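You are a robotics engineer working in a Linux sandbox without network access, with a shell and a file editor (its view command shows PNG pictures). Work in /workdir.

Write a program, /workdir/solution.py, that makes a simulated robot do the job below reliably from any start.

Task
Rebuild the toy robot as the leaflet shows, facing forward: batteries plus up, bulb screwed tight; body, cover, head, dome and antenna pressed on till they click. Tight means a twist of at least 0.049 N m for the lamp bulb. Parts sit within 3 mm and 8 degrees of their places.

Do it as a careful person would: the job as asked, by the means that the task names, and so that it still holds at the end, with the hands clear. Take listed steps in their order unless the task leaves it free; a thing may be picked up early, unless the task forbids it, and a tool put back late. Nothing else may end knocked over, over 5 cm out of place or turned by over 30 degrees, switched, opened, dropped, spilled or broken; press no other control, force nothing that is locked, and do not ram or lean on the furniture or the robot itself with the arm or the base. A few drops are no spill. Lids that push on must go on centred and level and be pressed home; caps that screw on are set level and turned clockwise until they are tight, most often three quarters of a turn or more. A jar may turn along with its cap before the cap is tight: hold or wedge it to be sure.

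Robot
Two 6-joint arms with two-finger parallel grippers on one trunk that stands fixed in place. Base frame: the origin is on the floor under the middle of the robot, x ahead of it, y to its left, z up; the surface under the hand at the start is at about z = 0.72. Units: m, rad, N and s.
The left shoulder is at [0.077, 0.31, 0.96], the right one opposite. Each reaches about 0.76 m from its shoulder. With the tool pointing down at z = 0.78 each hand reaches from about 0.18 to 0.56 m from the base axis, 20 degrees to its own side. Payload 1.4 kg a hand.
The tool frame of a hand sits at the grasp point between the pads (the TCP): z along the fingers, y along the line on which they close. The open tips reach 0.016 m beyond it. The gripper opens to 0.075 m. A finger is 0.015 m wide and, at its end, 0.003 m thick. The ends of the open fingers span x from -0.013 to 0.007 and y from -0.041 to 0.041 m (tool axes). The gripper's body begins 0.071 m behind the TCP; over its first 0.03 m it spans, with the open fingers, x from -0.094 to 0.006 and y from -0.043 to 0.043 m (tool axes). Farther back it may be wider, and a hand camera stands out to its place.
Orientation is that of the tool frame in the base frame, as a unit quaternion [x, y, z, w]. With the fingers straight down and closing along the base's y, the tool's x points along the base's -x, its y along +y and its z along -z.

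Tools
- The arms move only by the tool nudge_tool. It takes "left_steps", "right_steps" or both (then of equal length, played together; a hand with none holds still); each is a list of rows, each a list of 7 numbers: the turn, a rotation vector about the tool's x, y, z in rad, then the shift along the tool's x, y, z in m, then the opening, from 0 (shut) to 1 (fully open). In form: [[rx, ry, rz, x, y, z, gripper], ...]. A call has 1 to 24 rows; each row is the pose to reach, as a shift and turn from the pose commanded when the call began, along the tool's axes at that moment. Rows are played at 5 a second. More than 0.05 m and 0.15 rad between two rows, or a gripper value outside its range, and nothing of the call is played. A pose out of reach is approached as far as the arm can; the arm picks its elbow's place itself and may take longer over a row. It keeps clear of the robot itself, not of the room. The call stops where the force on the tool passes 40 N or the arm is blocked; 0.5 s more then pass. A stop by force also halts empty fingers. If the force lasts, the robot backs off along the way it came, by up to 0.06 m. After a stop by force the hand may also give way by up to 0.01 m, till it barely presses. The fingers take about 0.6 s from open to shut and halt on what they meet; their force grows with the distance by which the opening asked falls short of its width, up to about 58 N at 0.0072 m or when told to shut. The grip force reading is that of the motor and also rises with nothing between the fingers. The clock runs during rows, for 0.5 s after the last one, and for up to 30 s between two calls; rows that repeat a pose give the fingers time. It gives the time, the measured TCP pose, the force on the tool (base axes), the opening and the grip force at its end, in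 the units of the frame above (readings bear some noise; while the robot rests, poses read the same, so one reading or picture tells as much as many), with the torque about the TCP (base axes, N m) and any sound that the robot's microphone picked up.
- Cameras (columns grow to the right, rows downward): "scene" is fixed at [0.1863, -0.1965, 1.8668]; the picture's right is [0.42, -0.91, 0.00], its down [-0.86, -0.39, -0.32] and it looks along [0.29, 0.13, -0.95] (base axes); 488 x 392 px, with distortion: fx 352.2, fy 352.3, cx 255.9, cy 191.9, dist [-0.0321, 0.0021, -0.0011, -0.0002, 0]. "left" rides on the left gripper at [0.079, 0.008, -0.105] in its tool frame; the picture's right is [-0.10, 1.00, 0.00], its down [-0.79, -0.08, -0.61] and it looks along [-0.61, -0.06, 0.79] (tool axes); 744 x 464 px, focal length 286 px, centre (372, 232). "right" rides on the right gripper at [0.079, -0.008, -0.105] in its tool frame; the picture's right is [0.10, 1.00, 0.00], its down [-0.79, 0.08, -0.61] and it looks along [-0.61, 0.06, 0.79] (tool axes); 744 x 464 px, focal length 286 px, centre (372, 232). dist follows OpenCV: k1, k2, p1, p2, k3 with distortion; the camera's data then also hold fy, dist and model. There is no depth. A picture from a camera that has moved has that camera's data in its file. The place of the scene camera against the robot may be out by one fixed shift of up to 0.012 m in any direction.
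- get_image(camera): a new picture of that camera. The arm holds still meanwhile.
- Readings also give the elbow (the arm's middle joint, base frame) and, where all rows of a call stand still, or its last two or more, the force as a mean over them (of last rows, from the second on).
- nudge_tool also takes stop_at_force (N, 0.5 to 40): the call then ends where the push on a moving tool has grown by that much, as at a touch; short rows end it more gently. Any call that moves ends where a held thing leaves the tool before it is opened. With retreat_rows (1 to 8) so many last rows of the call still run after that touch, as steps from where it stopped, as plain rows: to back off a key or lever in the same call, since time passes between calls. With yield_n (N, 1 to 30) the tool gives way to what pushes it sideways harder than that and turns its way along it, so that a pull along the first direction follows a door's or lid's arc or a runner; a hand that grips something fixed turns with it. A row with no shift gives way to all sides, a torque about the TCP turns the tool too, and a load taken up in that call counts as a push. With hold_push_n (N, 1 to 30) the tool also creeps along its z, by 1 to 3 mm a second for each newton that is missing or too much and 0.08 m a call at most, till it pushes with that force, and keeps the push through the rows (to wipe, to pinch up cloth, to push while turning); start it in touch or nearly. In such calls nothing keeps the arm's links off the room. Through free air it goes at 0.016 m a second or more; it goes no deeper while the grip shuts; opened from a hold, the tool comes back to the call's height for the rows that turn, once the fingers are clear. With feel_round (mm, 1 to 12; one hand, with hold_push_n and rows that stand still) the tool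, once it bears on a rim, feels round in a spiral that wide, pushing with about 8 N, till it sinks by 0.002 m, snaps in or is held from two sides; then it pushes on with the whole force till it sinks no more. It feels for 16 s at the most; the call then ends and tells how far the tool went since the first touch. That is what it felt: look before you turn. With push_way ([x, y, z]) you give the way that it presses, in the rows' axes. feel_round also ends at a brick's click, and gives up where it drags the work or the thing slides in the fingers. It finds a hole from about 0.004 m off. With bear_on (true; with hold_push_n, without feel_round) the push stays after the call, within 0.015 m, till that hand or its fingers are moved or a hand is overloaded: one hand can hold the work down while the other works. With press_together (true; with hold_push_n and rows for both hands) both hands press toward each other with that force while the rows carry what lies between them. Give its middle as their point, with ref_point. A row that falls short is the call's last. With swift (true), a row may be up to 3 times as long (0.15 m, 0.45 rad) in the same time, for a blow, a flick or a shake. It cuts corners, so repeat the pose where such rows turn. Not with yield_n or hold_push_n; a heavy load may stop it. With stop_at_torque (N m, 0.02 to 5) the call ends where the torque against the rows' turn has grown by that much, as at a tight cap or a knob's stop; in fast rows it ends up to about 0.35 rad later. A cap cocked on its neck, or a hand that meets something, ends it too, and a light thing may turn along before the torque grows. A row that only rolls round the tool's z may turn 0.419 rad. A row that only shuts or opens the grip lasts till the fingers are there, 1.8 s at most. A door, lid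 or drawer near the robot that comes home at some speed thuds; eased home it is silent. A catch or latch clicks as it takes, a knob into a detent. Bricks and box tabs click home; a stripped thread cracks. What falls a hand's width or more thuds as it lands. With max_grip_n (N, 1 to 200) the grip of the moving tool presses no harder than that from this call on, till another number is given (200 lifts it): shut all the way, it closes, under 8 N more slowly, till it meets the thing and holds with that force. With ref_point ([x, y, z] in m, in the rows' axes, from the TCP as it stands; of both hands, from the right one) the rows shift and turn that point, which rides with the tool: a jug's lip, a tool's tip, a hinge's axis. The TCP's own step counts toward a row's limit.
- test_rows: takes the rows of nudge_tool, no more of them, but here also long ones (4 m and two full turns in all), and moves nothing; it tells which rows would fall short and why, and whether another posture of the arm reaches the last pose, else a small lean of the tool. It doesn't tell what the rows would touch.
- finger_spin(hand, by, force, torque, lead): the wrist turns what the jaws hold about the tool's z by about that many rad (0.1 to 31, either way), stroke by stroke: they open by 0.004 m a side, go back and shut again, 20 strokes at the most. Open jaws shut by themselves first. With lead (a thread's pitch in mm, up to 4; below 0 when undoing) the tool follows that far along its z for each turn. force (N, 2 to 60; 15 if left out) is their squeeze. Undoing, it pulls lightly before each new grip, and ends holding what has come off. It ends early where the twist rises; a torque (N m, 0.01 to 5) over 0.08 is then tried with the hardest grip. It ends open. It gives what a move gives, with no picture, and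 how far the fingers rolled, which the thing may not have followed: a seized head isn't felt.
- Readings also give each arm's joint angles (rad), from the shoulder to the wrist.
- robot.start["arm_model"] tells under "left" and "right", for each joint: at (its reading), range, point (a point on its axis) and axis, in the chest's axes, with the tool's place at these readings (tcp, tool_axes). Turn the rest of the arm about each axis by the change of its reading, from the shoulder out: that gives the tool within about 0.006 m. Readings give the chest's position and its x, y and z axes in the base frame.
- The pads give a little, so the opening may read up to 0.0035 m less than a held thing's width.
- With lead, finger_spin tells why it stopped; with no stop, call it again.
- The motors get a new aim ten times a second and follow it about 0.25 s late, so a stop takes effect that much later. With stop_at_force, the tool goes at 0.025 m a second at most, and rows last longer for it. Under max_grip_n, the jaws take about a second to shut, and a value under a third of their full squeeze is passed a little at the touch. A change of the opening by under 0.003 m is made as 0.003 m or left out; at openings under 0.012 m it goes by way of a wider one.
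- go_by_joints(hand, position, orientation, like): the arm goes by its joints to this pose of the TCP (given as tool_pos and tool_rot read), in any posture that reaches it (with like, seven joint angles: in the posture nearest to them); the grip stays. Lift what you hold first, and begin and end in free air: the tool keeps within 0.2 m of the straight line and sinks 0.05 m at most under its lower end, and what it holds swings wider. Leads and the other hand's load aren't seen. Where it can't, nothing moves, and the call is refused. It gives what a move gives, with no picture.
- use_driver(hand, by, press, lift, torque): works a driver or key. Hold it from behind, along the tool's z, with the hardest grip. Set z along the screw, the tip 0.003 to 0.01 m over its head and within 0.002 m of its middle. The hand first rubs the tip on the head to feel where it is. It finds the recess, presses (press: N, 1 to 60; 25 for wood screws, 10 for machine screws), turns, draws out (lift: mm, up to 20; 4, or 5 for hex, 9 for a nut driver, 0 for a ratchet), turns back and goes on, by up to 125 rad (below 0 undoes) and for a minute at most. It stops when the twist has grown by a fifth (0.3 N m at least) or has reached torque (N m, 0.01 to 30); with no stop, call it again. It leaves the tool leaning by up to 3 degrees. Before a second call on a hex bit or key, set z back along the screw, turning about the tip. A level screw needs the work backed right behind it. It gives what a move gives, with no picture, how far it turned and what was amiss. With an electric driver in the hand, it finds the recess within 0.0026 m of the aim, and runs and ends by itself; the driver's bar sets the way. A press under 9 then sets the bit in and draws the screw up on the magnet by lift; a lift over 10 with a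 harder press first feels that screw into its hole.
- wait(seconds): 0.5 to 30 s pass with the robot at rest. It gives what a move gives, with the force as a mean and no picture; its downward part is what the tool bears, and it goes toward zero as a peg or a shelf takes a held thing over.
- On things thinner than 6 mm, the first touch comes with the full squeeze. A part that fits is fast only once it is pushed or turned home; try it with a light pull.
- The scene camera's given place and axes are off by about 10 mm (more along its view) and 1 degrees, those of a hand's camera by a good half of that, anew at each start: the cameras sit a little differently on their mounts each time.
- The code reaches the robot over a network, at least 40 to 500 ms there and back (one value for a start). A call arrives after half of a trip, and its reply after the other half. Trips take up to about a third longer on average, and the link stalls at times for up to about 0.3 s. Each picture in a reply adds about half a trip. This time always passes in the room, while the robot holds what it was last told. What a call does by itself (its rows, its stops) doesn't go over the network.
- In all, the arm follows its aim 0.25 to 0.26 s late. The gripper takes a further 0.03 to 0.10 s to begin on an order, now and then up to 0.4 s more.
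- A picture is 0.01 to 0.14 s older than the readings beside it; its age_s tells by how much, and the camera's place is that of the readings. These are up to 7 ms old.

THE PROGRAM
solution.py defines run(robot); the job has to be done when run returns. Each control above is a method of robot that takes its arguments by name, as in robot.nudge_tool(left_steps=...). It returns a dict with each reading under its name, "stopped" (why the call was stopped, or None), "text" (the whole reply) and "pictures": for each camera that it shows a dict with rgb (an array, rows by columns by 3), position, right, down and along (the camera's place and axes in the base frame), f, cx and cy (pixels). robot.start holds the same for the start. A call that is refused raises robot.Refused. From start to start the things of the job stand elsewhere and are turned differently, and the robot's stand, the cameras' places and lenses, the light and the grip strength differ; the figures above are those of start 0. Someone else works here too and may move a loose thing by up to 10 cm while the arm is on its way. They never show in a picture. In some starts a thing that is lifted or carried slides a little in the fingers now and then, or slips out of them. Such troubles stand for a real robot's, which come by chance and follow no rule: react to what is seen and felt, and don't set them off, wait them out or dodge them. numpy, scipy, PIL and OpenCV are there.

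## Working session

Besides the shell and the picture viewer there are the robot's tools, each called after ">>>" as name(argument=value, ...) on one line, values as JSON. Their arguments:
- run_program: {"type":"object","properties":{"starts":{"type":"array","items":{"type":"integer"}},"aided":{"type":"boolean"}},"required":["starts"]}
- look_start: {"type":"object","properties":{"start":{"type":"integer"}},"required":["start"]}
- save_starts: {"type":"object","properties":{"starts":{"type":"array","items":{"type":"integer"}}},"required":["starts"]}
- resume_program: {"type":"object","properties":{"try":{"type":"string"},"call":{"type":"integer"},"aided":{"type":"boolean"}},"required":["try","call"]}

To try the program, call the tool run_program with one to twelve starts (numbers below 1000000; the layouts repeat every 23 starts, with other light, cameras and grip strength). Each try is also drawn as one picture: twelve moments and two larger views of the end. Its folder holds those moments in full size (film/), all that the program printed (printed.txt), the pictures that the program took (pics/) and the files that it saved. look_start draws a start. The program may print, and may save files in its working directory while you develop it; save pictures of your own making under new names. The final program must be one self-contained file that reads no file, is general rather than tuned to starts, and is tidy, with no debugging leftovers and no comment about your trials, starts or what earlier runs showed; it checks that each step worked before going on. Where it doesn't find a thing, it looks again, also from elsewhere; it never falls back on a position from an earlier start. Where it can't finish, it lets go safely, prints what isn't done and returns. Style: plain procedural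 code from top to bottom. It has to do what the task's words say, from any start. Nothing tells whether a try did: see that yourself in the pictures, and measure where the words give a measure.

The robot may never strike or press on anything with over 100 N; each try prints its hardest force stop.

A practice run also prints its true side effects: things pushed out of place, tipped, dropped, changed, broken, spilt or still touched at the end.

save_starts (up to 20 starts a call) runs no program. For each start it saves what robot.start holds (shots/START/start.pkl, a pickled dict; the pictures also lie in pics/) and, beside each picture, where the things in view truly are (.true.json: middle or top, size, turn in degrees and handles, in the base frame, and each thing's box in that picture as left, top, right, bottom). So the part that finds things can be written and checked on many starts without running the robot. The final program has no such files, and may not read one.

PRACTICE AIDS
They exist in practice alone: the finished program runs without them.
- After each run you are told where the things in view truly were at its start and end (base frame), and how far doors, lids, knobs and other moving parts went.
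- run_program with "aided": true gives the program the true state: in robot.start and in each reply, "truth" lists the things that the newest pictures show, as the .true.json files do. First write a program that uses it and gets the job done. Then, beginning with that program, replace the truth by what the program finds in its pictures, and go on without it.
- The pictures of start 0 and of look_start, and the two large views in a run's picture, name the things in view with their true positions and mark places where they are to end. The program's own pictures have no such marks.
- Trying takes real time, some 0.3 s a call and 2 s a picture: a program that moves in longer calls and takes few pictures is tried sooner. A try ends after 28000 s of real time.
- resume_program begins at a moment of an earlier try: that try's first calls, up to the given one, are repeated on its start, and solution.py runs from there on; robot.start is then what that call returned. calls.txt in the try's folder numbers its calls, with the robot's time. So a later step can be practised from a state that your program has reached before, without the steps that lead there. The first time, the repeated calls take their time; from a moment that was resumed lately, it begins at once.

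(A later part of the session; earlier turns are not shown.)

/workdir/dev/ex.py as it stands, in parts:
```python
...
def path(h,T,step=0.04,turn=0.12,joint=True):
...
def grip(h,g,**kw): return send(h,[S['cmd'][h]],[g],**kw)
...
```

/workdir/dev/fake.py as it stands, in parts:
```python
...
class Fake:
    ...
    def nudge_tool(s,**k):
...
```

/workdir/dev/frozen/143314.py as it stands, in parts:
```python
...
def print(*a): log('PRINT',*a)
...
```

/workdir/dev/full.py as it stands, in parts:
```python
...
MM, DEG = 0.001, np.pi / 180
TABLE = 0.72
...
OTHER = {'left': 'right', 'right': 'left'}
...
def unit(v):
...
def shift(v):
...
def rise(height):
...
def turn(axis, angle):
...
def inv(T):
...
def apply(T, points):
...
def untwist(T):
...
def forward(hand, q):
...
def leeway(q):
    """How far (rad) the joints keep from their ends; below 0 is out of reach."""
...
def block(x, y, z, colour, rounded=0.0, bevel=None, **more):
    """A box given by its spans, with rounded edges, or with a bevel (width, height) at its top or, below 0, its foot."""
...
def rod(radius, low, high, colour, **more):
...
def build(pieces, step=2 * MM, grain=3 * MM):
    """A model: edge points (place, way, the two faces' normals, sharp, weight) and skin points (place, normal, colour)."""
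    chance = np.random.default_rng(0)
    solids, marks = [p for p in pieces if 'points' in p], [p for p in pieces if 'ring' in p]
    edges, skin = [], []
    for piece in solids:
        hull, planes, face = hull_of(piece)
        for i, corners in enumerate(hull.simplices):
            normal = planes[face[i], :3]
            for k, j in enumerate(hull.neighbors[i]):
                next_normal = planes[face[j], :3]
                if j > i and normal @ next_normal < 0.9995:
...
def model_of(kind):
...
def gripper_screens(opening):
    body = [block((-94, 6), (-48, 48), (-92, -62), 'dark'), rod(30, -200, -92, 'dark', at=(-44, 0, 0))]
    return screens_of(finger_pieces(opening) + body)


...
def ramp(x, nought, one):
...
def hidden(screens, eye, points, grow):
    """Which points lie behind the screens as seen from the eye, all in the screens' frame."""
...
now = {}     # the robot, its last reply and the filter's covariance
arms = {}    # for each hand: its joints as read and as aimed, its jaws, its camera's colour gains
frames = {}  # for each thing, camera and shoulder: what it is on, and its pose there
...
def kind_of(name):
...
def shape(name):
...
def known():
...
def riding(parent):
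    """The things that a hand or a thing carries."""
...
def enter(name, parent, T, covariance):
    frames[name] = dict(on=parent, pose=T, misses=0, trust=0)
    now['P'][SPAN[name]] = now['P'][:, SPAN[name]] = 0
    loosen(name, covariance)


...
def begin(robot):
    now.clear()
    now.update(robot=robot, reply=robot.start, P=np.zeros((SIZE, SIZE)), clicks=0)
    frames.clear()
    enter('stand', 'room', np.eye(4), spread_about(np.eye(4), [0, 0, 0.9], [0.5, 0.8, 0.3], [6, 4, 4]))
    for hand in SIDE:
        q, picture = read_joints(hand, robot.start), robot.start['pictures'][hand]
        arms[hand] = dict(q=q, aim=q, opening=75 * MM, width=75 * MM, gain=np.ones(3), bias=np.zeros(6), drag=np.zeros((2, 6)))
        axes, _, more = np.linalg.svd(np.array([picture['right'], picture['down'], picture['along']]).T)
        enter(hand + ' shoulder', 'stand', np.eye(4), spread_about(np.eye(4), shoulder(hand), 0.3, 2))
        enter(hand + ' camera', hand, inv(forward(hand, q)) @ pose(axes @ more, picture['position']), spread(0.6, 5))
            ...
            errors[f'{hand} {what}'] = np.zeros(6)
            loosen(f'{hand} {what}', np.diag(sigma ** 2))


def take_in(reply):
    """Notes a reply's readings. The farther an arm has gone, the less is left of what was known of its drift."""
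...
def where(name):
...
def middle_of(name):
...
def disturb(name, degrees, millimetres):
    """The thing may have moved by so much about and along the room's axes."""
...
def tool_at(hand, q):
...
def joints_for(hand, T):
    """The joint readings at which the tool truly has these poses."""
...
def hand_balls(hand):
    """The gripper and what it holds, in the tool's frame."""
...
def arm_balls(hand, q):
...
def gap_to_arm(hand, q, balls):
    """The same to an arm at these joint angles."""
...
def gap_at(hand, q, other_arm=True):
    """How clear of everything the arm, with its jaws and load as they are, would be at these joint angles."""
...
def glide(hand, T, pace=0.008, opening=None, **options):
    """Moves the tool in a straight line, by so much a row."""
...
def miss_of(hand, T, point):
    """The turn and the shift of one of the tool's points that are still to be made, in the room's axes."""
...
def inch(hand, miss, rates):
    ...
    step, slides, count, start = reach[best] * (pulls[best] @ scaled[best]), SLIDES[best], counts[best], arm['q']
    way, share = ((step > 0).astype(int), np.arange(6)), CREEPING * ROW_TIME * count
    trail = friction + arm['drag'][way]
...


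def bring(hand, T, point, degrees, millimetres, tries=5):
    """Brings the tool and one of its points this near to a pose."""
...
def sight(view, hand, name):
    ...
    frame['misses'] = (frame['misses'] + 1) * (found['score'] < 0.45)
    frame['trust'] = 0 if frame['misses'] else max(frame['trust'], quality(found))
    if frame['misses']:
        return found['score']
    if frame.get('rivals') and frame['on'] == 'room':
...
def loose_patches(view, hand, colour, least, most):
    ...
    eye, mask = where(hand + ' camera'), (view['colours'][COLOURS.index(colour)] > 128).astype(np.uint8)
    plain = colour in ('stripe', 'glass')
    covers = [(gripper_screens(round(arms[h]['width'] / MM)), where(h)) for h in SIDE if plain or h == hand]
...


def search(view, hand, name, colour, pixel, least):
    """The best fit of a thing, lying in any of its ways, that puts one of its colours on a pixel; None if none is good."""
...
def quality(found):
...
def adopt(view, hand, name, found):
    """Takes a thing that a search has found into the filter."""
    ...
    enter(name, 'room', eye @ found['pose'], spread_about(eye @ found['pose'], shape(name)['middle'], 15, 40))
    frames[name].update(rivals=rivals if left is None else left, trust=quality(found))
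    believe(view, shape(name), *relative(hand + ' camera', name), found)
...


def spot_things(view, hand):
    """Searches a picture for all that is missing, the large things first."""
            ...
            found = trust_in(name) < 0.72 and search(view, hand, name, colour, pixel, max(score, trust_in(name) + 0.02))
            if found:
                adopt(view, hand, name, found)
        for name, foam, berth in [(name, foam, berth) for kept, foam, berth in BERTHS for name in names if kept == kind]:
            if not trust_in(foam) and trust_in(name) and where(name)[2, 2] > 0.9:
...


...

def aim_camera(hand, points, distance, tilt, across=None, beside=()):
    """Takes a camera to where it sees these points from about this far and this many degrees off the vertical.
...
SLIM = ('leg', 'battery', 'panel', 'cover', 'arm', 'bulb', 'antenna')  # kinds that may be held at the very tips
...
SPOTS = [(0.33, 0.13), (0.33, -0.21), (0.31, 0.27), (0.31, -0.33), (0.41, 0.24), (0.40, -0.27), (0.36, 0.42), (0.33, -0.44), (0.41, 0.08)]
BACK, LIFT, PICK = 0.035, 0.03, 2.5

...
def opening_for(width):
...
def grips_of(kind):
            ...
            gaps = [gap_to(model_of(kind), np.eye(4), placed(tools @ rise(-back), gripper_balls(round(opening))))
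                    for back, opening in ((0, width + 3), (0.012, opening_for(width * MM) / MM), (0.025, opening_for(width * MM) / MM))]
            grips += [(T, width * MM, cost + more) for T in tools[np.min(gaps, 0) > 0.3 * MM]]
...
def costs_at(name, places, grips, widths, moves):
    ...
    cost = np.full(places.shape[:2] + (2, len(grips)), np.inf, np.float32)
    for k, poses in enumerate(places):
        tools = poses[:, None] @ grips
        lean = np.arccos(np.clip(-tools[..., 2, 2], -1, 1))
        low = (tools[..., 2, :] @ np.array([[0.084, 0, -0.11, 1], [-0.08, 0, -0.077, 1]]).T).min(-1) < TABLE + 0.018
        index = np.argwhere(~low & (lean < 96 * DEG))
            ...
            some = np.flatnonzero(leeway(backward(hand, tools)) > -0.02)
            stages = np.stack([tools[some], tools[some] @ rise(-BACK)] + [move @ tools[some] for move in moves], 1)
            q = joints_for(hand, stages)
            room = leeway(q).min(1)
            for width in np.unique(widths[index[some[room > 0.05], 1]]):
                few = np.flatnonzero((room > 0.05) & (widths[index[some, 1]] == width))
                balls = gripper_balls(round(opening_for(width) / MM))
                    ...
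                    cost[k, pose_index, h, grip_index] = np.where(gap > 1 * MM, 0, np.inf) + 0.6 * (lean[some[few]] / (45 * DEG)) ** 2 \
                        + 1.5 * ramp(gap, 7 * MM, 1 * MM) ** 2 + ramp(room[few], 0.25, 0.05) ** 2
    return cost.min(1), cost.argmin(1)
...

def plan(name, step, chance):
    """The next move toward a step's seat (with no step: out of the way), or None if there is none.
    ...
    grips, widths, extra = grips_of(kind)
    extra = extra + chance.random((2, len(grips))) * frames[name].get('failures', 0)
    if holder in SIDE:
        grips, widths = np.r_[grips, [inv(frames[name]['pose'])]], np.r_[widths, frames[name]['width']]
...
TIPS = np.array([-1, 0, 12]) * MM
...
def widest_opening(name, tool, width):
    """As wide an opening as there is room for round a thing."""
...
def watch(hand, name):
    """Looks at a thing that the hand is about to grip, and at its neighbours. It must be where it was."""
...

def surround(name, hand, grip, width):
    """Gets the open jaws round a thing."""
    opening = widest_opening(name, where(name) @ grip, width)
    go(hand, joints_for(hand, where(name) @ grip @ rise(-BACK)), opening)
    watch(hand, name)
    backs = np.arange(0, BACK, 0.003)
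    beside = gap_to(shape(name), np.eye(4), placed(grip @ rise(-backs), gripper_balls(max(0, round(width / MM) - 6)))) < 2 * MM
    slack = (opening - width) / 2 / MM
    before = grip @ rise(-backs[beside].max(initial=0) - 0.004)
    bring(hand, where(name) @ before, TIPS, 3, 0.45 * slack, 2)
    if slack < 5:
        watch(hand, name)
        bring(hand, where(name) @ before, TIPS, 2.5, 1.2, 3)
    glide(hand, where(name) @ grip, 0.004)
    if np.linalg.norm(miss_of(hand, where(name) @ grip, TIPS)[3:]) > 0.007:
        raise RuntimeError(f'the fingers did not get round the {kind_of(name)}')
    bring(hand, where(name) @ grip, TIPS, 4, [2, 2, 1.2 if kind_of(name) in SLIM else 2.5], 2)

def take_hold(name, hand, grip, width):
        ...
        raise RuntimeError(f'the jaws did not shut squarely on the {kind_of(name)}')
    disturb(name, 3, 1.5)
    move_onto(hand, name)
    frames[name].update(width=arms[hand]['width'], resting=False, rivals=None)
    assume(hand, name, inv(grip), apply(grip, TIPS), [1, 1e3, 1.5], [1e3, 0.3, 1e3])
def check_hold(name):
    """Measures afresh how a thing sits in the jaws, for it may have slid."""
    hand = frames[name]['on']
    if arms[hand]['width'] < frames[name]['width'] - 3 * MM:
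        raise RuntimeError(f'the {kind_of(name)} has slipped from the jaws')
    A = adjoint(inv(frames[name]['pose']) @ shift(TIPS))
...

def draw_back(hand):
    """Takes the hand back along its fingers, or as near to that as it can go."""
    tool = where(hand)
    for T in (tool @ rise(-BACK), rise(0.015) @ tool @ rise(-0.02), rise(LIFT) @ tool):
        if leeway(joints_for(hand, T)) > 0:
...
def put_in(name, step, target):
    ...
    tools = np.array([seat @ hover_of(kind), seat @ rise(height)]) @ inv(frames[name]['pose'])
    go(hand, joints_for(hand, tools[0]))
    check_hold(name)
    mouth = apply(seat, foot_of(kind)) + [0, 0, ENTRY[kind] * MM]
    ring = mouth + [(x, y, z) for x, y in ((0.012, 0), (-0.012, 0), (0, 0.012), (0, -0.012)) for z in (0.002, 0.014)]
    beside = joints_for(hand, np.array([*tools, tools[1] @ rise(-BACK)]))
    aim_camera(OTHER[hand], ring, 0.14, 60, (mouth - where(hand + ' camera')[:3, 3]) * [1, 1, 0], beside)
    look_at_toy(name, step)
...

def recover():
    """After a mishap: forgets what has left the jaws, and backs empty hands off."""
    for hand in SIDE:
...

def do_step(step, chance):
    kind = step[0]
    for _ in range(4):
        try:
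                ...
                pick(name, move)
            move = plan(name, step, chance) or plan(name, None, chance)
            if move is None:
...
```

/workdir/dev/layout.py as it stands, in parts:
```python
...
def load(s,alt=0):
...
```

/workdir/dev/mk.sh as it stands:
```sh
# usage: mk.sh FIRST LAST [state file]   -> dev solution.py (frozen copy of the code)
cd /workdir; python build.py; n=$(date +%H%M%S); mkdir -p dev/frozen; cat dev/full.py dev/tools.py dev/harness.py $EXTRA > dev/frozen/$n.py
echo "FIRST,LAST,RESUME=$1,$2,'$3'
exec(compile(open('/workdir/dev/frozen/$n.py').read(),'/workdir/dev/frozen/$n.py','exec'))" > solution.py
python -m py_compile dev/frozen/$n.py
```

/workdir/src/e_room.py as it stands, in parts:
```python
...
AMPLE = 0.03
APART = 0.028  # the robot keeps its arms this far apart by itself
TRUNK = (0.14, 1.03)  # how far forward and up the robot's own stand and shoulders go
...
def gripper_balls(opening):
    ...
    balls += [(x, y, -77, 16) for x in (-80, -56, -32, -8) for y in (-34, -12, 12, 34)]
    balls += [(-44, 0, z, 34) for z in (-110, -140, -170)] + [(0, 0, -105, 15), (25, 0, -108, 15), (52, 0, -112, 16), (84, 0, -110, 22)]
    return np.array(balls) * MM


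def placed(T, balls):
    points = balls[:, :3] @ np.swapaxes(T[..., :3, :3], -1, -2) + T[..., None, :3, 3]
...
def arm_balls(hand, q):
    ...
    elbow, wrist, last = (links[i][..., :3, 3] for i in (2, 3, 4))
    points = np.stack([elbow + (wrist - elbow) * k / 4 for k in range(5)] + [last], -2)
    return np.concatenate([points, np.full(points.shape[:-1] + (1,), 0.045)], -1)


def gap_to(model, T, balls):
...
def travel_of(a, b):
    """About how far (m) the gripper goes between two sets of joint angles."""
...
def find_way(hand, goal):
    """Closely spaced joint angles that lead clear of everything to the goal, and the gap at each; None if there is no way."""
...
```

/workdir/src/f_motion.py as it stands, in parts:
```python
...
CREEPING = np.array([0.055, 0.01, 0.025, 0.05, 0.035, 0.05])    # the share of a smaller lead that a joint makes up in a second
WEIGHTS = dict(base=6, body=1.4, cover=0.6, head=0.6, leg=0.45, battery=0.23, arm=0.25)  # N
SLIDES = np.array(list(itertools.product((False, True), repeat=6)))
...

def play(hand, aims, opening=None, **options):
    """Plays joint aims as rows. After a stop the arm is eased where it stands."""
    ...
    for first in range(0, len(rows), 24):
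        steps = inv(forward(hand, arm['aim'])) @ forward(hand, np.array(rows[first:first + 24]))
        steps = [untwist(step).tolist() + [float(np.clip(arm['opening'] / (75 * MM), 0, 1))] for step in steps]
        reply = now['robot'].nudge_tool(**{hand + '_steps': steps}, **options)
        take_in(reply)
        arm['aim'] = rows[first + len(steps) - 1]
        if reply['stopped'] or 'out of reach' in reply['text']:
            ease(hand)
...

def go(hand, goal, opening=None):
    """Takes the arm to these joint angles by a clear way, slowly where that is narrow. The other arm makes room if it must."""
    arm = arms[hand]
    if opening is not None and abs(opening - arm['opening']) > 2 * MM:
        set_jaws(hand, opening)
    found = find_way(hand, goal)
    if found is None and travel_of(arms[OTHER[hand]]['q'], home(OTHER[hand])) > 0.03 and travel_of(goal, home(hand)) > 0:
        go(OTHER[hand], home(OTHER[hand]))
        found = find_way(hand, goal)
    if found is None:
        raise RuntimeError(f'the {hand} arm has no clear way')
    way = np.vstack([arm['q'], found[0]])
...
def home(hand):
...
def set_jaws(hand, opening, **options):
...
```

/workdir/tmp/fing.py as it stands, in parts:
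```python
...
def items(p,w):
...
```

View /workdir/start0/pics/000_scene.png

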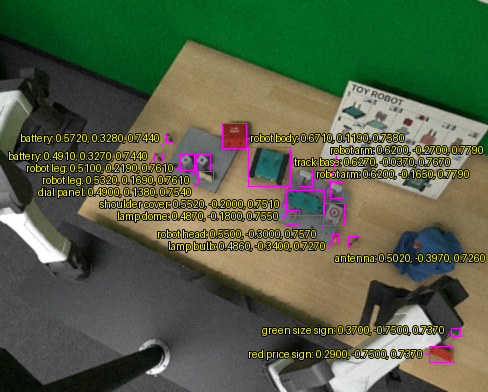

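```bash
cd /workdir && cat dev/t_plan.py dev/fake.py dev/tools.py dev/see.py; ls shots | head -30; ls start0 start0/pics
```

```text
exec(compile(open('/workdir/dev/full.py').read(),'/workdir/dev/full.py','exec'));exec(open('/workdir/dev/tools.py').read());exec(open('/workdir/dev/layout.py').read())
def lean(T): return np.degrees(np.arccos(-T[2,2]))
if os.environ.get('YAW'): WORK=shift(WORK[:3,3])@turn(2,float(os.environ['YAW'])*DEG)
only=os.environ.get('ONLY')
for s in map(int,sys.argv[1:]):
    load(s);ch=np.random.default_rng(0);t0=time.process_time();out=[];done=set()
    for step in STEPS:
        names=[n for n in known() if kind_of(n)==step[0] and n not in done]
        if not names:
            n=[p for p in PARTS if kind_of(p)==step[0] and p not in frames][0];enter(n,'room',np.eye(4),spread(1,1));names=[n];out.append('-')
        elif not only or step[0] in only:
            P=[(plan(n,step,ch),n) for n in names];P=[p for p in P if p[0]];o=''
            if not P: n=names[0];o='NONE'
            else:
                p,n=min(P,key=lambda p:p[0]['cost']);o=f"{p['cost']:.1f}"
                for k in range(5):
                    o+=f" {p['hand'][0]}{p['width']*1e3:.0f}:{lean(where(n)@p['turn']@p['grip']):.0f}>{lean(p['target']@p['grip']):.0f}"
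                    if p['last']: break
                    frames[n]['pose']=p['target'];p=plan(n,step,ch)
                    if not p: o+=' LOST';break
            out.append(f'{step[0][:4]} {o}')
        else: n=names[0]
        done.add(n);frames[n]['pose']=where(step[1])@seat_of(step)
    print(s,'cpu%.0f'%(time.process_time()-t0),' | '.join(out),flush=True)
"""a perfect robot for logic tests"""
import numpy as np,pickle
class Fake:
    class Refused(Exception): pass
    def __init__(s,G,start):
        s.G=G; s.start=pickle.load(open(f'/workdir/shots/{start}/start.pkl','rb')); s.n=0; s.rows=0; s.pics=0
        s.q={h:G['read_joints'](h,s.start) for h in G['SIDE']}; s.C={h:G['forward'](h,s.q[h]) for h in s.q}; s.w={h:0.075 for h in s.q}
    def reply(s):
        r=dict(stopped=None,text='',t=0); s.n+=1
        for h,q in s.q.items():
            g=-s.G['SIDE'][h]
            r[h+'_joint angles']=[g*q[0],q[1],0,q[2],q[3],g*q[4]+np.pi/2,g*q[5]]; r[h+'_tool_pos']=s.G['forward'](h,q)[:3,3]; r[h+'_gripper_width']=s.w[h]
        return r
    def nudge_tool(s,**k):
        G=s.G
        for h in s.q:
            if h+'_steps' in k:
                rows=np.array(k[h+'_steps']); assert len(rows)<=24; s.rows+=len(rows)
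                P=[np.eye(4)]+[G['twist'](r[:6]) for r in rows]
                for a,b in zip(P,P[1:]): assert np.linalg.norm((G['inv'](a)@b)[:3,3])<0.05 and G['angle_of'](G['inv'](a)@b)<0.15
                s.C[h]=s.C[h]@P[-1]; s.q[h]=G['backward'](h,s.C[h]); s.w[h]=rows[-1,6]*0.075
        return s.reply()
    def go_by_joints(s,hand,position,orientation):
        s.C[hand]=s.G['pose'](s.G['Rotation'].from_quat(orientation).as_matrix(),position); return s.reply()
    def get_image(s,camera):
        s.pics+=1
        print(camera,np.round(s.G['where'](camera+' camera')[:3,3],3),np.round(s.G['where'](camera+' camera')[:3,2],2),np.round(s.q[camera],2),s.rows)
        return dict(pictures={camera:s.start['pictures'][camera]})
"""dev helpers; exec'd after full.py"""
import pickle,time,sys,os
sys.path.insert(0,'/workdir/dev')
from mont import mont,lab
np.set_printoptions(precision=2,suppress=True,linewidth=190)
TN={'track base':'base','robot leg':'leg','robot body':'body','robot head':'head','battery':'battery','lamp bulb':'bulb','lamp dome':'dome','antenna':'antenna','dial panel':'panel','shoulder cover':'cover','robot arm':'arm'}
def truth_list(truth):
    out=[]
    for t in truth or []:
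        k=TN.get(t['name']) or (('rack' if t['centre'][2]>0.745 else 'tray') if t['name']=='foam block' else None)
        if k: out.append((k,np.array(t['centre']),t['yaw'],t.get('tilt',0)))
    return out
def yaw_tilt(T): return np.degrees(np.arctan2(T[1,0],T[0,0])),np.degrees(np.arccos(np.clip(T[2,2],-1,1)))
def overlay(rgb,view,hand,names=None,zoom=1):
    im=cv2.resize(rgb,None,fx=zoom,fy=zoom,interpolation=cv2.INTER_CUBIC); eye=where(hand+' camera')
    for n in names or known():
        if n not in frames: continue
        T=inv(eye)@where(n); m=shape(n)
        if apply(T,m['middle'])[2]<0.03: continue
        for p in project(view,apply(T,outline(view,m,T,screens_for(eye,n,middle_of(n),m['radius']))[0])):
            cv2.circle(im,tuple(np.round(((p+.5)*zoom-.5)*8).astype(int).tolist()),4,(255,0,255) if frames[n]['misses'] else (0,255,255),-1,cv2.LINE_AA,3)
    return np.ascontiguousarray(im[::-1,::-1])
def compare(truth):
    pairs=[];bad=[]
    for n in FOAMS+PARTS:
        c=[t for t in truth if t[0]==kind_of(n)]
        if n not in frames: bad.append(n+':MISSING'); continue
        if c: pairs.append((n,min(c,key=lambda t:np.linalg.norm(t[1]-middle_of(n)))))
    if not pairs: return bad,0
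    d=np.array([middle_of(n)-t[1] for n,t in pairs]); P=np.array([t[1] for n,t in pairs])
    good=np.linalg.norm(d-np.median(d,0),axis=1)<0.012
    A=np.zeros((len(d),2,3));A[:,0,0]=A[:,1,1]=1;A[:,0,2]=-P[:,1];A[:,1,2]=P[:,0]-0.5
    x=np.linalg.lstsq(A[good].reshape(-1,3),d[good,:2].ravel(),rcond=None)[0]; d[:,:2]-=A@x
    for (n,t),e in zip(pairs,d):
        y,tl=yaw_tilt(where(n));k=kind_of(n)
        dy=(y-t[2]+180)%360-180
        if k=='leg': dy=(dy+90)%180-90
        if k in ROUND or t[3]>45: dy=0
        dt=tl-t[3]
        if k=='leg' and tl>135: dt-=180
        if np.linalg.norm(e)>0.003 or abs(dy)>4 or abs(dt)>5 or frames[n]['misses']: bad.append(f"{n}:{np.round(e*1e3).astype(int).tolist()} y{dy:.0f} t{dt:.0f} m{frames[n]['misses']}")
    return bad,np.median(np.linalg.norm(d,axis=1))*1e3
"""usage: see.py RUN call[:name[:half]] ...   pictures with the model drawn in (env RAW=1: none; COLS)"""
exec(open('/workdir/dev/full.py').read());exec(open('/workdir/dev/tools.py').read())
import glob
d=glob.glob(f'/workdir/runs/*{sys.argv[1]}')[-1];REC,SNAP=pickle.load(open(d+'/rec.pkl','rb'))
calls=[r[0] for r in REC if r[1]=='get_image'];files=sorted(glob.glob(d+'/pics/*.png'),key=lambda f:int(os.path.basename(f).split('_')[0]))[-len(calls):]
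ims=[]
for a in sys.argv[2:]:
    a=a.split(':');c=int(a[0]);c=max(k for k in SNAP if k<=c);rgb=cv2.imread(files[calls.index(c)])[:,:,::-1]
    h,view,W,widths,r=SNAP[c];frames.clear()
    for n,T in W.items():
        if n not in SIDE: frames[n]=dict(on='room',pose=T,misses=0,trust=1)
    for x in SIDE: arms[x]=dict(width=widths[x])
    where=lambda n:W[n]
    half=int(a[2]) if len(a)>2 else 70;zoom=1 if len(a)<2 else 240/half
    im=np.ascontiguousarray(cv2.resize(rgb,None,fx=zoom,fy=zoom,interpolation=cv2.INTER_CUBIC)[::-1,::-1]) if os.environ.get('RAW') else overlay(rgb,view,h,None,zoom)
    if len(a)>1:
        n,*z=a[1].replace('_',' ').split('@');p=apply(W[n],np.array([0,0,float(z[0])*MM]) if z else shape(n)['middle'])
        u=(view['size']-1-project(view,apply(inv(W[h+' camera']),p)[None])[0])*zoom
        im=cv2.warpAffine(im,np.array([[1,0,240-u[0]],[0,1,240-u[1]]]),(480,480))
    ims.append(lab(im,f'{c} {h}'))
mont(ims,int(os.environ.get('COLS',2 if ims[0].shape[1]>500 else 3)))
0
1
10
11
12
13
14
15
16
17
18
19
2
20
21
22
3
4
5
6
7
8
9
start0:
pics

start0/pics:
000_left.json
000_left.png
000_right.json
000_right.png
000_scene.json
000_scene.png
```

```bash
cd /workdir && cat dev/t_self.py | head -60; grep -v ' look:' runs/015_start106/log.txt | head -20 | cut -c1-300; cat dev/layout.py; cat build.py
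```

```text
exec(compile(open('/workdir/dev/full.py').read(),'/workdir/dev/full.py','exec'))
import pickle,os
def run(robot):
    begin(robot);s=int(os.getcwd().split('start')[-1]);rng=np.random.default_rng(s);R=[]
    for h in SIDE: go(h,backward(h,shift([0.33,0.25*SIDE[h],0.92])@DOWN))
    def rand(h,p,most):
        while True:
            a=rng.uniform(0,2*np.pi);T=shift(p)@turn(2,a)@turn(1,rng.uniform(0,most)*DEG)@turn(2,-a+rng.uniform(-3,3))@DOWN
            if leeway(backward(h,T))>0.12: return T
    while len(R)<220:
        p=np.array([0.3,0.02,0.9])+rng.uniform(-1,1,3)*[0.04,0.04,0.05];L=rand('left',p,50)
        e=p+rng.uniform(-1,1,3)*[0.07,0.0,0.06]+[0,-0.03,0];T=rand('right',e,75);d=unit(np.array([rng.uniform(-0.6,0.4),-1,rng.uniform(-0.2,0.4)]))
        Ts=np.array([shift(d*k*0.009)@T for k in range(23,-1,-1)])
        if leeway(backward('right',Ts)).min()<0.1: continue
        o=float(rng.choice([0.1,1]))
        k=dict(left_steps=[untwist(inv(forward('left',arms['left']['aim']))@L).tolist()+[o]]*24,right_steps=[untwist(inv(forward('right',arms['right']['aim']))@U).tolist()+[o] for U in Ts])
        try: R.append((L,Ts,o,robot.test_rows(**k)['text']))
        except robot.Refused as x: R.append((L,Ts,o,'REF '+str(x)))
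    pickle.dump(R,open('self.pkl','wb'))
"""puts the true layout of a saved start into the filter (exec'd after full.py, tools.py)"""
import json,glob
from fake import Fake
def true_pose(kind,c,yaw,tilt,alt=0):
    m=model_of(kind)
    if tilt<3: R=turn(2,yaw*DEG)
    elif kind in ROUND: R=turn(2,(yaw+180*alt)*DEG)@turn(0,tilt*DEG)
    elif kind=='leg': R=turn(2,yaw*DEG)@turn(0 if c[2]-0.72>0.014 else 1,np.pi/2)
    else: R=turn(2,yaw*DEG)@turn(0,tilt*DEG)
    T=shift(c)@R@shift(-m['middle'])
    low=apply(T,m['corners'])[:,2].min()
    return rise(max(0,TABLE-low))@T
def load(s,alt=0):
    begin(Fake(globals(),s));now.pop('shop',None);T={}
    for f in glob.glob(f'/workdir/shots/{s}/pics/*.true.json'):
        d=json.load(open(f)); d=d if isinstance(d,list) else d['things']
        for t in d: T[t['name'],tuple(t['centre'])]=t
    for k,c,yaw,tilt in truth_list(T.values()):
        n=[p for p in PARTS if kind_of(p)==k and p not in frames]
        if n: enter(n[0],'room',true_pose(k,c,yaw,tilt,alt),spread(.1,.1))
    for kept,foam,b in BERTHS:
        if kept in frames: enter(foam,'room',where(kept)@shift(np.multiply(b,-MM)),spread(.1,.1)); frames[foam]['pose'][2,3]=TABLE
    now['shop']=where('rack')
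import glob,sys
src=''.join(open(f).read() for f in sorted(glob.glob('/workdir/src/*.py')))
open('/workdir/dev/full.py','w').write(src)
if len(sys.argv)>1 and sys.argv[1]=='final': open('/workdir/solution.py','w').write(src)grep: runs/015_start106/log.txt: No such file or directory
```

```bash
cd /workdir && python - <<'E'
import pickle
R=pickle.load(open('runs/015_start106/self.pkl','rb'))
for r in R[:8]: print(repr(r[3][:700]));print()
E
```

```text
'right hand would fall short: row 5, 6, 7, 8, 9, 10, 11, 12, 13, 14, 15, 16, 17, 18, 19, 20, 21, 22, 23, 24 (row 5: the arm would meet the other arm; short by 0.012 m and 0.0 rad; another posture of the arm reaches the last pose)'

'right hand would fall short: row 16, 17, 18, 19, 20, 21, 22, 23, 24 (row 16: the arm would meet the other arm; short by 0.011 m and 0.0 rad; another posture of the arm reaches the last pose)'

'every row is in reach'

'right hand would fall short: row 16, 17, 18, 19, 20, 21, 22, 23, 24 (row 16: the arm would meet the other arm; short by 0.005 m and 0.0 rad; another posture of the arm reaches the last pose)'

'left hand would fall short: row 1, 2, 3 (row 1: the arm would meet the other arm; short by 0.042 m and 0.611 rad; another posture of the arm reaches the last pose)\nright hand would fall short: row 2, 3 (row 2: the arm would meet the other arm; short by 0.01 m and 0.0 rad; another posture of the arm reaches the last pose)'

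"right hand would fall short: row 1, 2, 3, 4, 5, 6, 7, 8, 9, 10, 11, 12, 13, 14, 15, 16, 17, 18, 19, 20, 21, 22, 23, 24 (row 1: the arm would meet the robot's body; short by 0.012 m and 0.227 rad; no clear posture reaches the last pose from here; it does with the tool turned by [-0.175, 0.297, -0.401] rad about the base axes)"

'right hand would fall short: row 16, 17, 18, 19, 20, 21, 22, 23, 24 (row 16: the arm would meet the other arm; short by 0.003 m and 0.0 rad; another posture of the arm reaches the last pose)'

'every row is in reach'
```

```bash
cd /workdir && python - <<'E'
import re
def sub(f,a,b,c=1):
    s=open(f).read(); assert s.count(a)>=1,(f,a); open(f,'w').write(s.replace(a,b) if c==0 else s.replace(a,b,c))
# A: balls
sub('src/e_room.py',"""    balls += [(-44, 0, z, 34) for z in (-110, -140, -170)] + [(0, 0, -105, 15), (25, 0, -108, 15), (52, 0, -112, 16), (84, 0, -110, 22)]
""","""    balls += [(x, y, -60, 8) for x in (-84, -68) for y in np.linspace(-1, 1, 6) * max(30, opening / 2 + 13)]
    balls += [(-44, 0, z, 34) for z in (-110, -140, -170)] + [(0, 0, -105, 15), (25, 0, -108, 15), (52, 0, -112, 16), (88, 0, -116, 24)]
""")
sub('src/e_room.py',"""    points = np.stack([elbow + (wrist - elbow) * k / 4 for k in range(5)] + [last], -2)
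    return np.concatenate([points, np.full(points.shape[:-1] + (1,), 0.045)], -1)
""","""    points = np.stack([elbow + (wrist - elbow) * k / 4 for k in range(5)] + [last], -2)
    motors = placed(links[3], np.array([(60, 0, -40, 30)]) * MM), placed(links[4], np.array([(70, 0, -5, 36)]) * MM)
    return np.concatenate([np.concatenate([points, np.full(points.shape[:-1] + (1,), 0.045)], -1), *motors], -2)
""")
sub('src/e_room.py',"APART = 0.028  # the robot keeps its arms this far apart by itself","APART = 0.01  # more room between the two arms")
sub('src/e_room.py',"""def placed(T, balls):""","""def depth_of(kind, grips):
    \"\"\"How far back from each grip the fingers are clear of the thing.\"\"\"
    model = model_of(kind)
    x, _, z, _ = np.moveaxis(placed(inv(grips), np.pad(np.vstack([model['skin'][:150, :3], model['corners']]), ((0, 0), (0, 1)))), -1, 0)
    return np.where(x < 9 * MM, 15 * MM + np.minimum(x + 7 * MM, 0) - z, 0).max(-1)


def back_of(kind, grips):
    \"\"\"From how far back the hand sets out for each grip.\"\"\"
    return np.maximum(depth_of(kind, grips) + 0.012, 0.03)


def placed(T, balls):""")
# go with test_rows
sub('src/f_motion.py','''def go(hand, goal, opening=None):
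    """Takes the arm to these joint angles by a clear way, slowly where that is narrow. The other arm makes room if it must."""
    arm = arms[hand]
    if opening is not None and abs(opening - arm['opening']) > 2 * MM:
        set_jaws(hand, opening)
    found = find_way(hand, goal)
    if found is None and travel_of(arms[OTHER[hand]]['q'], home(OTHER[hand])) > 0.03 and travel_of(goal, home(hand)) > 0:
        go(OTHER[hand], home(OTHER[hand]))
        found = find_way(hand, goal)
    if found is None:
''','''def passable(ways):
    """Asks the robot whether its arms could go along these ways without meeting each other or its body."""
    rows = {hand + '_steps': rows_for(hand, way[np.linspace(len(way) - 1, 0, min(len(way), 24)).astype(int)[::-1]]) for hand, way in ways.items()}
    return 'would meet' not in now['robot'].test_rows(**rows)['text']


def go(hand, goal, opening=None, make_room=True):
    """Takes the arm to these joint angles by a clear way, slowly where that is narrow. The other arm makes room if it must."""
    arm, other = arms[hand], OTHER[hand]
    if opening is not None and abs(opening - arm['opening']) > 2 * MM:
        set_jaws(hand, opening)
    found = find_way(hand, goal)
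    if found is None or not passable({hand: found[0]}):
        if make_room and travel_of(arms[other]['q'], home(other)) > 0.03:
            go(other, home(other), make_room=False)
            return go(hand, goal, make_room=False)
''')
sub('src/f_motion.py','''def play(hand, aims, opening=None, **options):''','''def rows_for(hand, aims):
    steps = inv(forward(hand, arms[hand]['aim'])) @ forward(hand, np.array(aims))
    return [untwist(step).tolist() + [float(np.clip(arms[hand]['opening'] / (75 * MM), 0, 1))] for step in steps]


def play(hand, aims, opening=None, **options):''')
sub('src/f_motion.py','''        steps = inv(forward(hand, arm['aim'])) @ forward(hand, np.array(rows[first:first + 24]))
        steps = [untwist(step).tolist() + [float(np.clip(arm['opening'] / (75 * MM), 0, 1))] for step in steps]
        reply = now['robot'].nudge_tool(**{hand + '_steps': steps}, **options)
        take_in(reply)
        arm['aim'] = rows[first + len(steps) - 1]
''','''        reply = now['robot'].nudge_tool(**{hand + '_steps': rows_for(hand, rows[first:first + 24])}, **options)
        take_in(reply)
        arm['aim'] = rows[:first + 24][-1]
''')
sub('src/f_motion.py',"dict(base=6,","dict(base=5,")
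E
sed -n '/^def go/,/^def home/p' src/f_motion.py
```

```text
def go(hand, goal, opening=None, make_room=True):
    """Takes the arm to these joint angles by a clear way, slowly where that is narrow. The other arm makes room if it must."""
    arm, other = arms[hand], OTHER[hand]
    if opening is not None and abs(opening - arm['opening']) > 2 * MM:
        set_jaws(hand, opening)
    found = find_way(hand, goal)
    if found is None or not passable({hand: found[0]}):
        if make_room and travel_of(arms[other]['q'], home(other)) > 0.03:
            go(other, home(other), make_room=False)
            return go(hand, goal, make_room=False)
        raise RuntimeError(f'the {hand} arm has no clear way')
    way = np.vstack([arm['q'], found[0]])
    pace = np.minimum(np.clip(1.4 * found[1], 0.01, 0.04), 0.007 + 0.7 * travel_of(way[1:], goal))
    rows = np.r_[0, np.cumsum(travel_of(way[1:], way[:-1]) / pace)]
    times = np.linspace(0, rows[-1], int(rows[-1]) + 2)[1:]
    slid = follow(hand, np.array([np.interp(times, rows, joint) for joint in way.T]).T)
    if np.abs(arm['q'] - goal).max() > 0.06:
        ease(hand)
        raise RuntimeError(f'the {hand} arm fell short')
    arm.update(bias=arm['bias'] + 0.08 * slid * np.clip(goal - arm['q'], -0.008, 0.008), drag=np.zeros((2, 6)))


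def home(hand):
```

```bash
cd /workdir && cat > dev/ed.py <<'E'
import re
def sub(f,a,b,c=1):
    f='/workdir/src/'+[x for x in __import__('os').listdir('/workdir/src') if x.startswith(f)][0]
    s=open(f).read(); assert s.count(a)>=1,(f,a); assert c==0 or s.count(a)==1,('many',f,a); open(f,'w').write(s.replace(a,b))
def redef(f,name,text):
    f='/workdir/src/'+[x for x in __import__('os').listdir('/workdir/src') if x.startswith(f)][0]
    s=open(f).read(); m=re.search(r'^def '+name+r'\(.*?(?=\n\n\n|\Z)',s,re.S|re.M); assert m,name
    t=text.strip('\n')
    open(f,'w').write((s[:m.start()]+t+s[m.end():] if t else s[:m.start()]+s[m.end():].lstrip('\n')).rstrip('\n')+'\n')
E
python - <<'E'
import sys;sys.path.insert(0,'/workdir/dev')
from ed import *
redef('f','passable','''
def passable(hand, way, then):
    """Asks the robot whether an arm could go this way, and then the other arm that, without meeting each other or its body."""
    way, other = way[np.linspace(len(way) - 1, 0, min(len(way), 20)).astype(int)[::-1]], OTHER[hand]
    rows = {hand + '_steps': rows_for(hand, [*way] + [way[-1]] * len(then)), other + '_steps': rows_for(other, [arms[other]['aim']] * len(way) + [*then])}
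    return 'would meet' not in now['robot'].test_rows(**rows)['text']
''')
sub('f','''def go(hand, goal, opening=None, make_room=True):
    """Takes the arm to these joint angles by a clear way, slowly where that is narrow. The other arm makes room if it must."""''','''def go(hand, goal, opening=None, beside=None):
    """Takes the arm to these joint angles by a clear way, slowly where that is narrow.

    The other arm makes room if it must, unless it is to stay and to go on through the joint angles given as beside.
    """''')
sub('f','''    if found is None or not passable({hand: found[0]}):
        if make_room and travel_of(arms[other]['q'], home(other)) > 0.03:
            go(other, home(other), make_room=False)
            return go(hand, goal, make_room=False)
''','''    if found is None or not passable(hand, found[0], beside or []):
        if beside is None and travel_of(arms[other]['q'], home(other)) > 0.03:
            go(other, home(other), beside=[])
            return go(hand, goal, beside=[])
''')
redef('g','aim_camera','''
def viewpoints(hand, points, distance, tilt, across):
    """Joint angles, the best first, for a camera to see these points from about this far and this many degrees off the vertical."""
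    target, other = points.mean(0), OTHER[hand]
    grid = np.meshgrid(np.arange(-180, 180, 15), np.arange(10, 81, 10), np.array([0.88, 1, 1.15, 1.35, 1.6, 2]) * distance)
    azimuth, slope, far = (values.ravel() for values in grid)
    gaze = shift(target) @ turn(2, azimuth * DEG) @ turn(1, np.pi - slope * DEG) @ rise(-far)
    screens = [(shape(name)['screens'], inv(where(name))) for name in known() if np.linalg.norm(middle_of(name) - target) < 0.25]
    screens += [(gripper_screens(round(arms[other]['width'] / MM)), inv(where(other)))] * bool(riding(other))
    unseen = [np.any([hidden(some, apply(T, point), apply(T, gaze[:, :3, 3]), -1.5 * MM) for some, T in screens] + [far < 0], 0) for point in points]
    cost = 2.5 * np.mean(unseen, 0) + ((slope - tilt) / 35) ** 2 + 2 * np.abs(np.log(far / distance))
    cost += 0 if across is None else 2 * (gaze[:, :3, 2] @ unit(across)) ** 2
    roll, aside = (values.ravel() for values in np.meshgrid(np.arange(-90, 91, 22.5), (-30, 0, 30)))
    eyes = gaze[:, None] @ (turn(2, (roll + 90) * DEG) @ turn(1, aside * DEG) @ turn(0, -23 * DEG))
    q = joints_for(hand, eyes.reshape(-1, 4, 4) @ inv(frames[hand + ' camera']['pose']))
    cost = (cost[:, None] + (roll / 200) ** 2 + (aside / 70) ** 2).ravel() + 0.7 * travel_of(q, arms[hand]['q'])
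    return q[leeway(q) > 0.08][np.argsort(cost[leeway(q) > 0.08])]


def aim_camera(hand, points, distance, tilt, across=None, beside=None):
    """Takes a camera to a viewpoint, looking across a given way if it can and clear of the other arm at the joint angles beside it."""
    choices = viewpoints(hand, points, distance, tilt, across)
    for _ in range(12):
        clear = []
        while len(choices) and not np.any(clear):
            choices = choices[len(clear):]
            q = choices[:80]
            balls = np.concatenate([placed(tool_at(hand, q), hand_balls(hand)), arm_balls(hand, q)], 1)
            gaps = [gap_to_arm(OTHER[hand], other, balls) for other in beside or []] + [gap_at(hand, q, False)] if len(q) else [[]]
            clear = np.min(gaps, 0) > 0.018
        if not np.any(clear):
            break
        choices = choices[np.argmax(clear):]
        try:
            return go(hand, choices[0], beside=beside)
        except RuntimeError:
            choices = choices[travel_of(choices, choices[0]) > 0.07]
    raise RuntimeError(f'the {hand} camera has no view of the place')
''')
# D
sub('g',"plain = colour in ('stripe', 'glass')","plain = colour in ('stripe', 'glass', 'cream')")
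sub('g','''            if found:
                adopt(view, hand, name, found)
''','''            if found and (quality(found) > 0.7 or not strayed(name, where(hand + ' camera') @ found['pose'])):
                adopt(view, hand, name, found)
''')
sub('g','''def spot_things(view, hand):''','''def strayed(name, T):
    """Whether a pose lies far from where a thing was once clearly seen."""
    return frames.get(name, {}).get('best', 0) > 0.7 and np.linalg.norm(T[:3, 3] - where(name)[:3, 3]) > 0.13


def spot_things(view, hand):''')
sub('g','''max(frame['trust'], quality(found))
''','''max(frame['trust'], quality(found))
    frame['best'] = max(frame['best'], frame['trust'])
''')
sub('g',"trust=quality(found))","trust=quality(found), best=quality(found))")
sub('d',"frames[name] = dict(on=parent, pose=T, misses=0, trust=0)","frames[name] = dict(on=parent, pose=T, misses=0, trust=0, best=0)")
sub('b',"body = [block((-94, 6), (-48, 48), (-92, -62), 'dark'), rod(30, -200, -92, 'dark', at=(-44, 0, 0))]",
 "body = [block((-94, 6), (-50, 50), (-92, -60), 'dark'), block((-93, -58), (-60, 60), (-66, -52), 'dark'), rod(34, -200, -92, 'dark', at=(-44, 0, 0))]")
# plan
sub('h',"BACK, LIFT, PICK = 0.035, 0.03, 2.5","LIFT, PICK = 0.03, 2.5")
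sub('h',"for back, opening in ((0, width + 3), (0.012, opening_for(width * MM) / MM), (0.025, opening_for(width * MM) / MM))]",
 "for back, opening in zip((0, 0.012, 0.025, 0.04), [width + 3] + [opening_for(width * MM) / MM] * 3)]")
sub('h','''    for k, poses in enumerate(places):
        tools = poses[:, None] @ grips
''','''    backs = back_of(kind_of(name), grips)
    for k, poses in enumerate(places):
        tools = poses[:, None] @ grips
''')
sub('h',"low = (tools[..., 2, :] @ np.array([[0.084, 0, -0.11, 1], [-0.08, 0, -0.077, 1]]).T).min(-1) < TABLE + 0.018",
 "low = (tools[..., 2, :] @ np.array([[0.088, 0, -0.116, 1], [-0.084, 0, -0.06, 1]]).T - [0.025, 0.009]).min(-1) < TABLE")
sub('h',"tools[some] @ rise(-BACK)]","tools[some] @ rise(-backs[index[some, 1]])]")
sub('h','''            room = leeway(q).min(1)
''','''            room = leeway(q).min(1)
            shunned = sum((travel_of(q[:, 0], failed) < 0.07 for other, failed in now['failed'] if other == hand), np.zeros(len(q)))
''')
sub('h',"+ ramp(room[few], 0.25, 0.05) ** 2","+ ramp(room[few], 0.25, 0.05) ** 2 + shunned[few] ** 2")
sub('h',"def plan(name, step, chance):","def plan(name, step):")
sub('h',"    extra = extra + chance.random((2, len(grips))) * frames[name].get('failures', 0)\n","    extra = np.tile(extra, (2, 1))\n")
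sub('d',"clicks=0)","clicks=0, failed=[])")
# skills
redef('i','surround','''
def surround(name, hand, grip, width):
    """Gets the open jaws round a thing."""
    opening = widest_opening(name, where(name) @ grip, width)
    now['trying'] = hand, joints_for(hand, where(name) @ grip)
    go(hand, joints_for(hand, where(name) @ grip @ rise(-back_of(kind_of(name), grip))), opening)
    watch(hand, name)
    slack, before = (opening - width) / 2 / MM, grip @ rise(-depth_of(kind_of(name), grip) - 0.004)
    bring(hand, where(name) @ before, TIPS, 3, 0.45 * slack, 2)
    if slack < 5:
        watch(hand, name)
        bring(hand, where(name) @ before, TIPS, 2.5, 1.2, 3)
    glide(hand, where(name) @ grip, 0.004)
    if np.linalg.norm(miss_of(hand, where(name) @ grip, TIPS)[3:]) > 0.007:
        raise RuntimeError(f'the fingers did not get round the {kind_of(name)}')
    bring(hand, where(name) @ grip, TIPS, 4, [2, 2, 1.2 if kind_of(name) in SLIM else 2.5], 2)
''')
sub('i',"""    disturb(name, 3, 1.5)
    draw_back(hand)
""","""    disturb(name, 3, 1.5)
    draw_back(hand, back_of(kind_of(name), inv(where(name)) @ where(hand)))
""")
sub('i',"def draw_back(hand):","def draw_back(hand, back=0.035):")
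sub('i',"(tool @ rise(-BACK), rise(0.015) @ tool @ rise(-0.02), rise(LIFT) @ tool)","(tool @ rise(-back), rise(0.4 * back) @ tool @ rise(-0.6 * back), rise(back) @ tool)")
sub('i',"""    hand = frames[name]['on']
    go(hand, joints_for(hand, rise(0.022)""","""    hand = frames[name]['on']
    now['trying'] = hand, joints_for(hand, target @ inv(frames[name]['pose']))
    go(hand, joints_for(hand, rise(0.022)""")
sub('i',"""    go(hand, joints_for(hand, tools[0]))
""","""    now['trying'] = hand, joints_for(hand, tools[1])
    go(hand, joints_for(hand, tools[0]))
""")
sub('i',"""    beside = joints_for(hand, np.array([*tools, tools[1] @ rise(-BACK)]))
    aim_camera(""","""    beside = list(joints_for(hand, np.array([*tools, tools[1] @ rise(-back_of(kind, inv(frames[name]['pose'])))])))
    if arms[OTHER[hand]]['opening'] > 0.01:
        set_jaws(OTHER[hand], 0.004)
    aim_camera(""")
sub('j',"def do_step(step, chance):\n    kind = step[0]\n","def do_step(step):\n    kind, now['failed'] = step[0], []\n")
sub('j',"plan(name, step, chance) or plan(name, None, chance)","plan(name, step) or plan(name, None)")
sub('j',"plan(name, step, chance)","plan(name, step)")
sub('j',"    chance = np.random.default_rng(0)\n","")
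sub('j',"do_step(step, chance)","do_step(step)")
sub('j',"            recover()\n","            now['failed'] += [now.pop('trying')] if 'trying' in now else []\n            recover()\n")
sub('j',"range(4)","range(6)")
E
sed -i 's/,step,ch)/,step)/g' dev/t_plan.py; grep -n BACK src/*; python build.py; export OMP_NUM_THREADS=1 OPENBLAS_NUM_THREADS=1; (python dev/t_plan.py 1 2 3 4 6 > tmp/p1 2>&1 &  python dev/t_plan.py 9 10 13 18 19 22 > tmp/p2 2>&1; wait); cat tmp/p1 tmp/p2
```

```text
1 cpu143 base 0.1 r48:15>15 | leg 0.1 l30:15>15 | leg 2.1 l30:30>60 | body 6.9 r70:60>30 r52:60>30 | batt 0.8 l14:0>0 | batt 0.8 l14:0>0 | pane 0.9 r4:15>15 | cove 0.2 r52:0>0 | arm 2.8 r40:22>22 | arm 3.5 r40:30>30 | head 9.0 r56:45>45 r56:52>38 | bulb 8.0 r15:15>15 l15:8>83 | dome 5.5 r40:24>23 r40:38>52 | ante 9.9 r11:0>0 r11:45>45
2 cpu93 base 0.3 r48:23>23 | leg 0.0 l30:0>0 | leg 0.3 l30:8>8 | body 6.6 l70:45>45 r52:45>45 | batt 0.8 l14:0>0 | batt 0.8 l14:0>0 | pane 0.6 l4:0>0 | cove 0.2 r52:0>0 | arm 2.8 r40:22>22 | arm 3.5 r40:30>30 | head 3.9 r56:12>45 r44:7>7 | bulb 7.7 r15:0>0 r15:8>83 | dome 0.3 r40:8>8 | ante 5.5 r11:8>83
3 cpu71 base 0.9 r48:38>38 | leg 0.0 l30:0>0 | leg 0.3 l30:23>23 | body 8.1 l70:38>52 l52:45>45 l52:0>0 | batt 0.8 l14:0>0 | batt 0.8 l14:0>0 | pane 0.6 l4:0>0 | cove 0.2 r52:0>0 | arm 2.8 r40:22>22 | arm 3.5 r40:30>30 | head 0.3 r44:15>15 | bulb 3.8 r15:8>83 | dome 5.5 r40:24>23 r40:38>52 | ante 4.8 r11:45>45
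4 cpu56 base 0.5 r48:30>30 | leg 0.0 l30:0>0 | leg 1.0 l30:38>38 | body 6.7 r70:52>38 l52:52>38 | batt 0.8 l14:0>0 | batt 0.8 l14:0>0 | pane 0.7 r4:7>7 | cove 0.2 r52:0>0 | arm 2.8 r40:22>22 | arm 3.5 r40:30>30 | head 0.6 r44:0>0 | bulb 4.0 r15:0>90 | dome 0.3 r40:8>8 | ante 5.8 r11:8>83
6 cpu60 base 0.3 r48:22>22 | leg 0.0 l30:0>0 | leg 0.1 l30:8>8 | body 7.4 l70:45>45 r52:45>45 | batt 0.8 r14:0>0 | batt 0.8 l14:0>0 | pane 0.6 r4:0>0 | cove 0.2 r52:0>0 | arm 1.4 r18:0>0 | arm 1.0 r18:30>30 | head 0.8 r56:11>8 | bulb 3.8 r15:8>83 | dome 2.7 r40:30>60 | ante 5.3 r11:30>60
9 cpu79 base 0.0 r48:7>7 | leg 0.3 l26:23>23 | leg 1.9 l26:38>52 | body 6.1 l70:38>52 l52:60>30 | batt 0.8 l14:0>0 | batt 0.8 l14:0>0 | pane 0.6 l4:0>0 | cove 0.2 r52:0>0 | arm 1.2 r18:8>8 | arm 1.3 r18:8>8 | head 0.9 r44:37>30 | bulb 1.3 r15:8>8 | dome 5.5 r40:24>23 r40:38>52 | ante 6.3 r11:0>90
10 cpu66 base 0.1 r48:15>15 | leg 0.1 l30:0>0 | leg 0.5 l30:30>30 | body 6.6 l70:45>45 r52:45>45 | batt 0.8 l14:0>0 | batt 0.8 l14:0>0 | pane 0.6 l4:0>0 | cove 0.2 r52:0>0 | arm 2.8 r40:22>22 | arm 3.5 r40:30>30 | head 0.1 r44:15>15 | bulb 1.3 r15:8>8 | dome 6.6 r40:45>45 r40:38>52 | ante 5.5 r11:8>83
13 cpu100 base 0.5 r48:30>30 | leg 0.6 l26:30>30 | leg 1.6 l30:45>45 | body 7.4 l70:45>45 r52:45>45 | batt 0.8 l14:0>0 | batt 0.8 l14:0>0 | pane 0.6 l4:0>0 | cove 0.2 r52:0>0 | arm 2.8 r40:22>22 | arm 3.5 r40:30>30 | head 0.0 r44:7>7 | bulb 7.7 r15:0>0 r15:8>83 | dome 6.6 r40:45>45 r40:38>52 | ante 4.8 r11:45>45
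18 cpu56 base 1.8 r8:38>38 | leg 0.3 l30:23>23 | leg 3.9 l30:38>52 | body 5.7 r70:60>30 r52:60>30 | batt 0.8 l14:0>0 | batt 0.8 l14:0>0 | pane 0.9 l4:15>15 | cove 0.2 r52:0>0 | arm 2.8 r40:30>30 | arm 3.5 r40:30>30 | head 1.0 r56:15>15 | bulb 3.8 r15:8>83 | dome 0.3 r40:8>8 | ante 4.9 r11:38>52
19 cpu58 base 0.7 r48:30>30 | leg 0.1 l30:8>8 | leg 0.5 l30:30>30 | body 6.1 l70:38>52 l52:60>30 | batt 0.8 l14:0>0 | batt 0.8 l14:0>0 | pane 0.6 l4:0>0 | cove 0.2 r52:0>0 | arm 2.8 r40:22>22 | arm 3.5 r40:30>30 | head 0.5 r44:15>15 | bulb 3.8 r15:8>83 | dome 0.3 r40:8>8 | ante 6.5 r11:30>60
22 cpu68 base 0.9 r48:38>38 | leg 0.0 l30:0>0 | leg 0.1 l30:15>15 | body 7.5 r70:60>30 l52:52>38 | batt 0.8 l14:0>0 | batt 0.8 l14:0>0 | pane 0.6 l4:0>0 | cove 0.2 r52:0>0 | arm 2.8 r40:22>22 | arm 3.5 r40:30>30 | head 0.6 r56:0>0 | - | dome 5.6 r40:21>15 r40:38>52 | ante 4.8 r11:45>45
```

```bash
cd /workdir && bash dev/mk.sh 0 13
```

```text
(no output)
```

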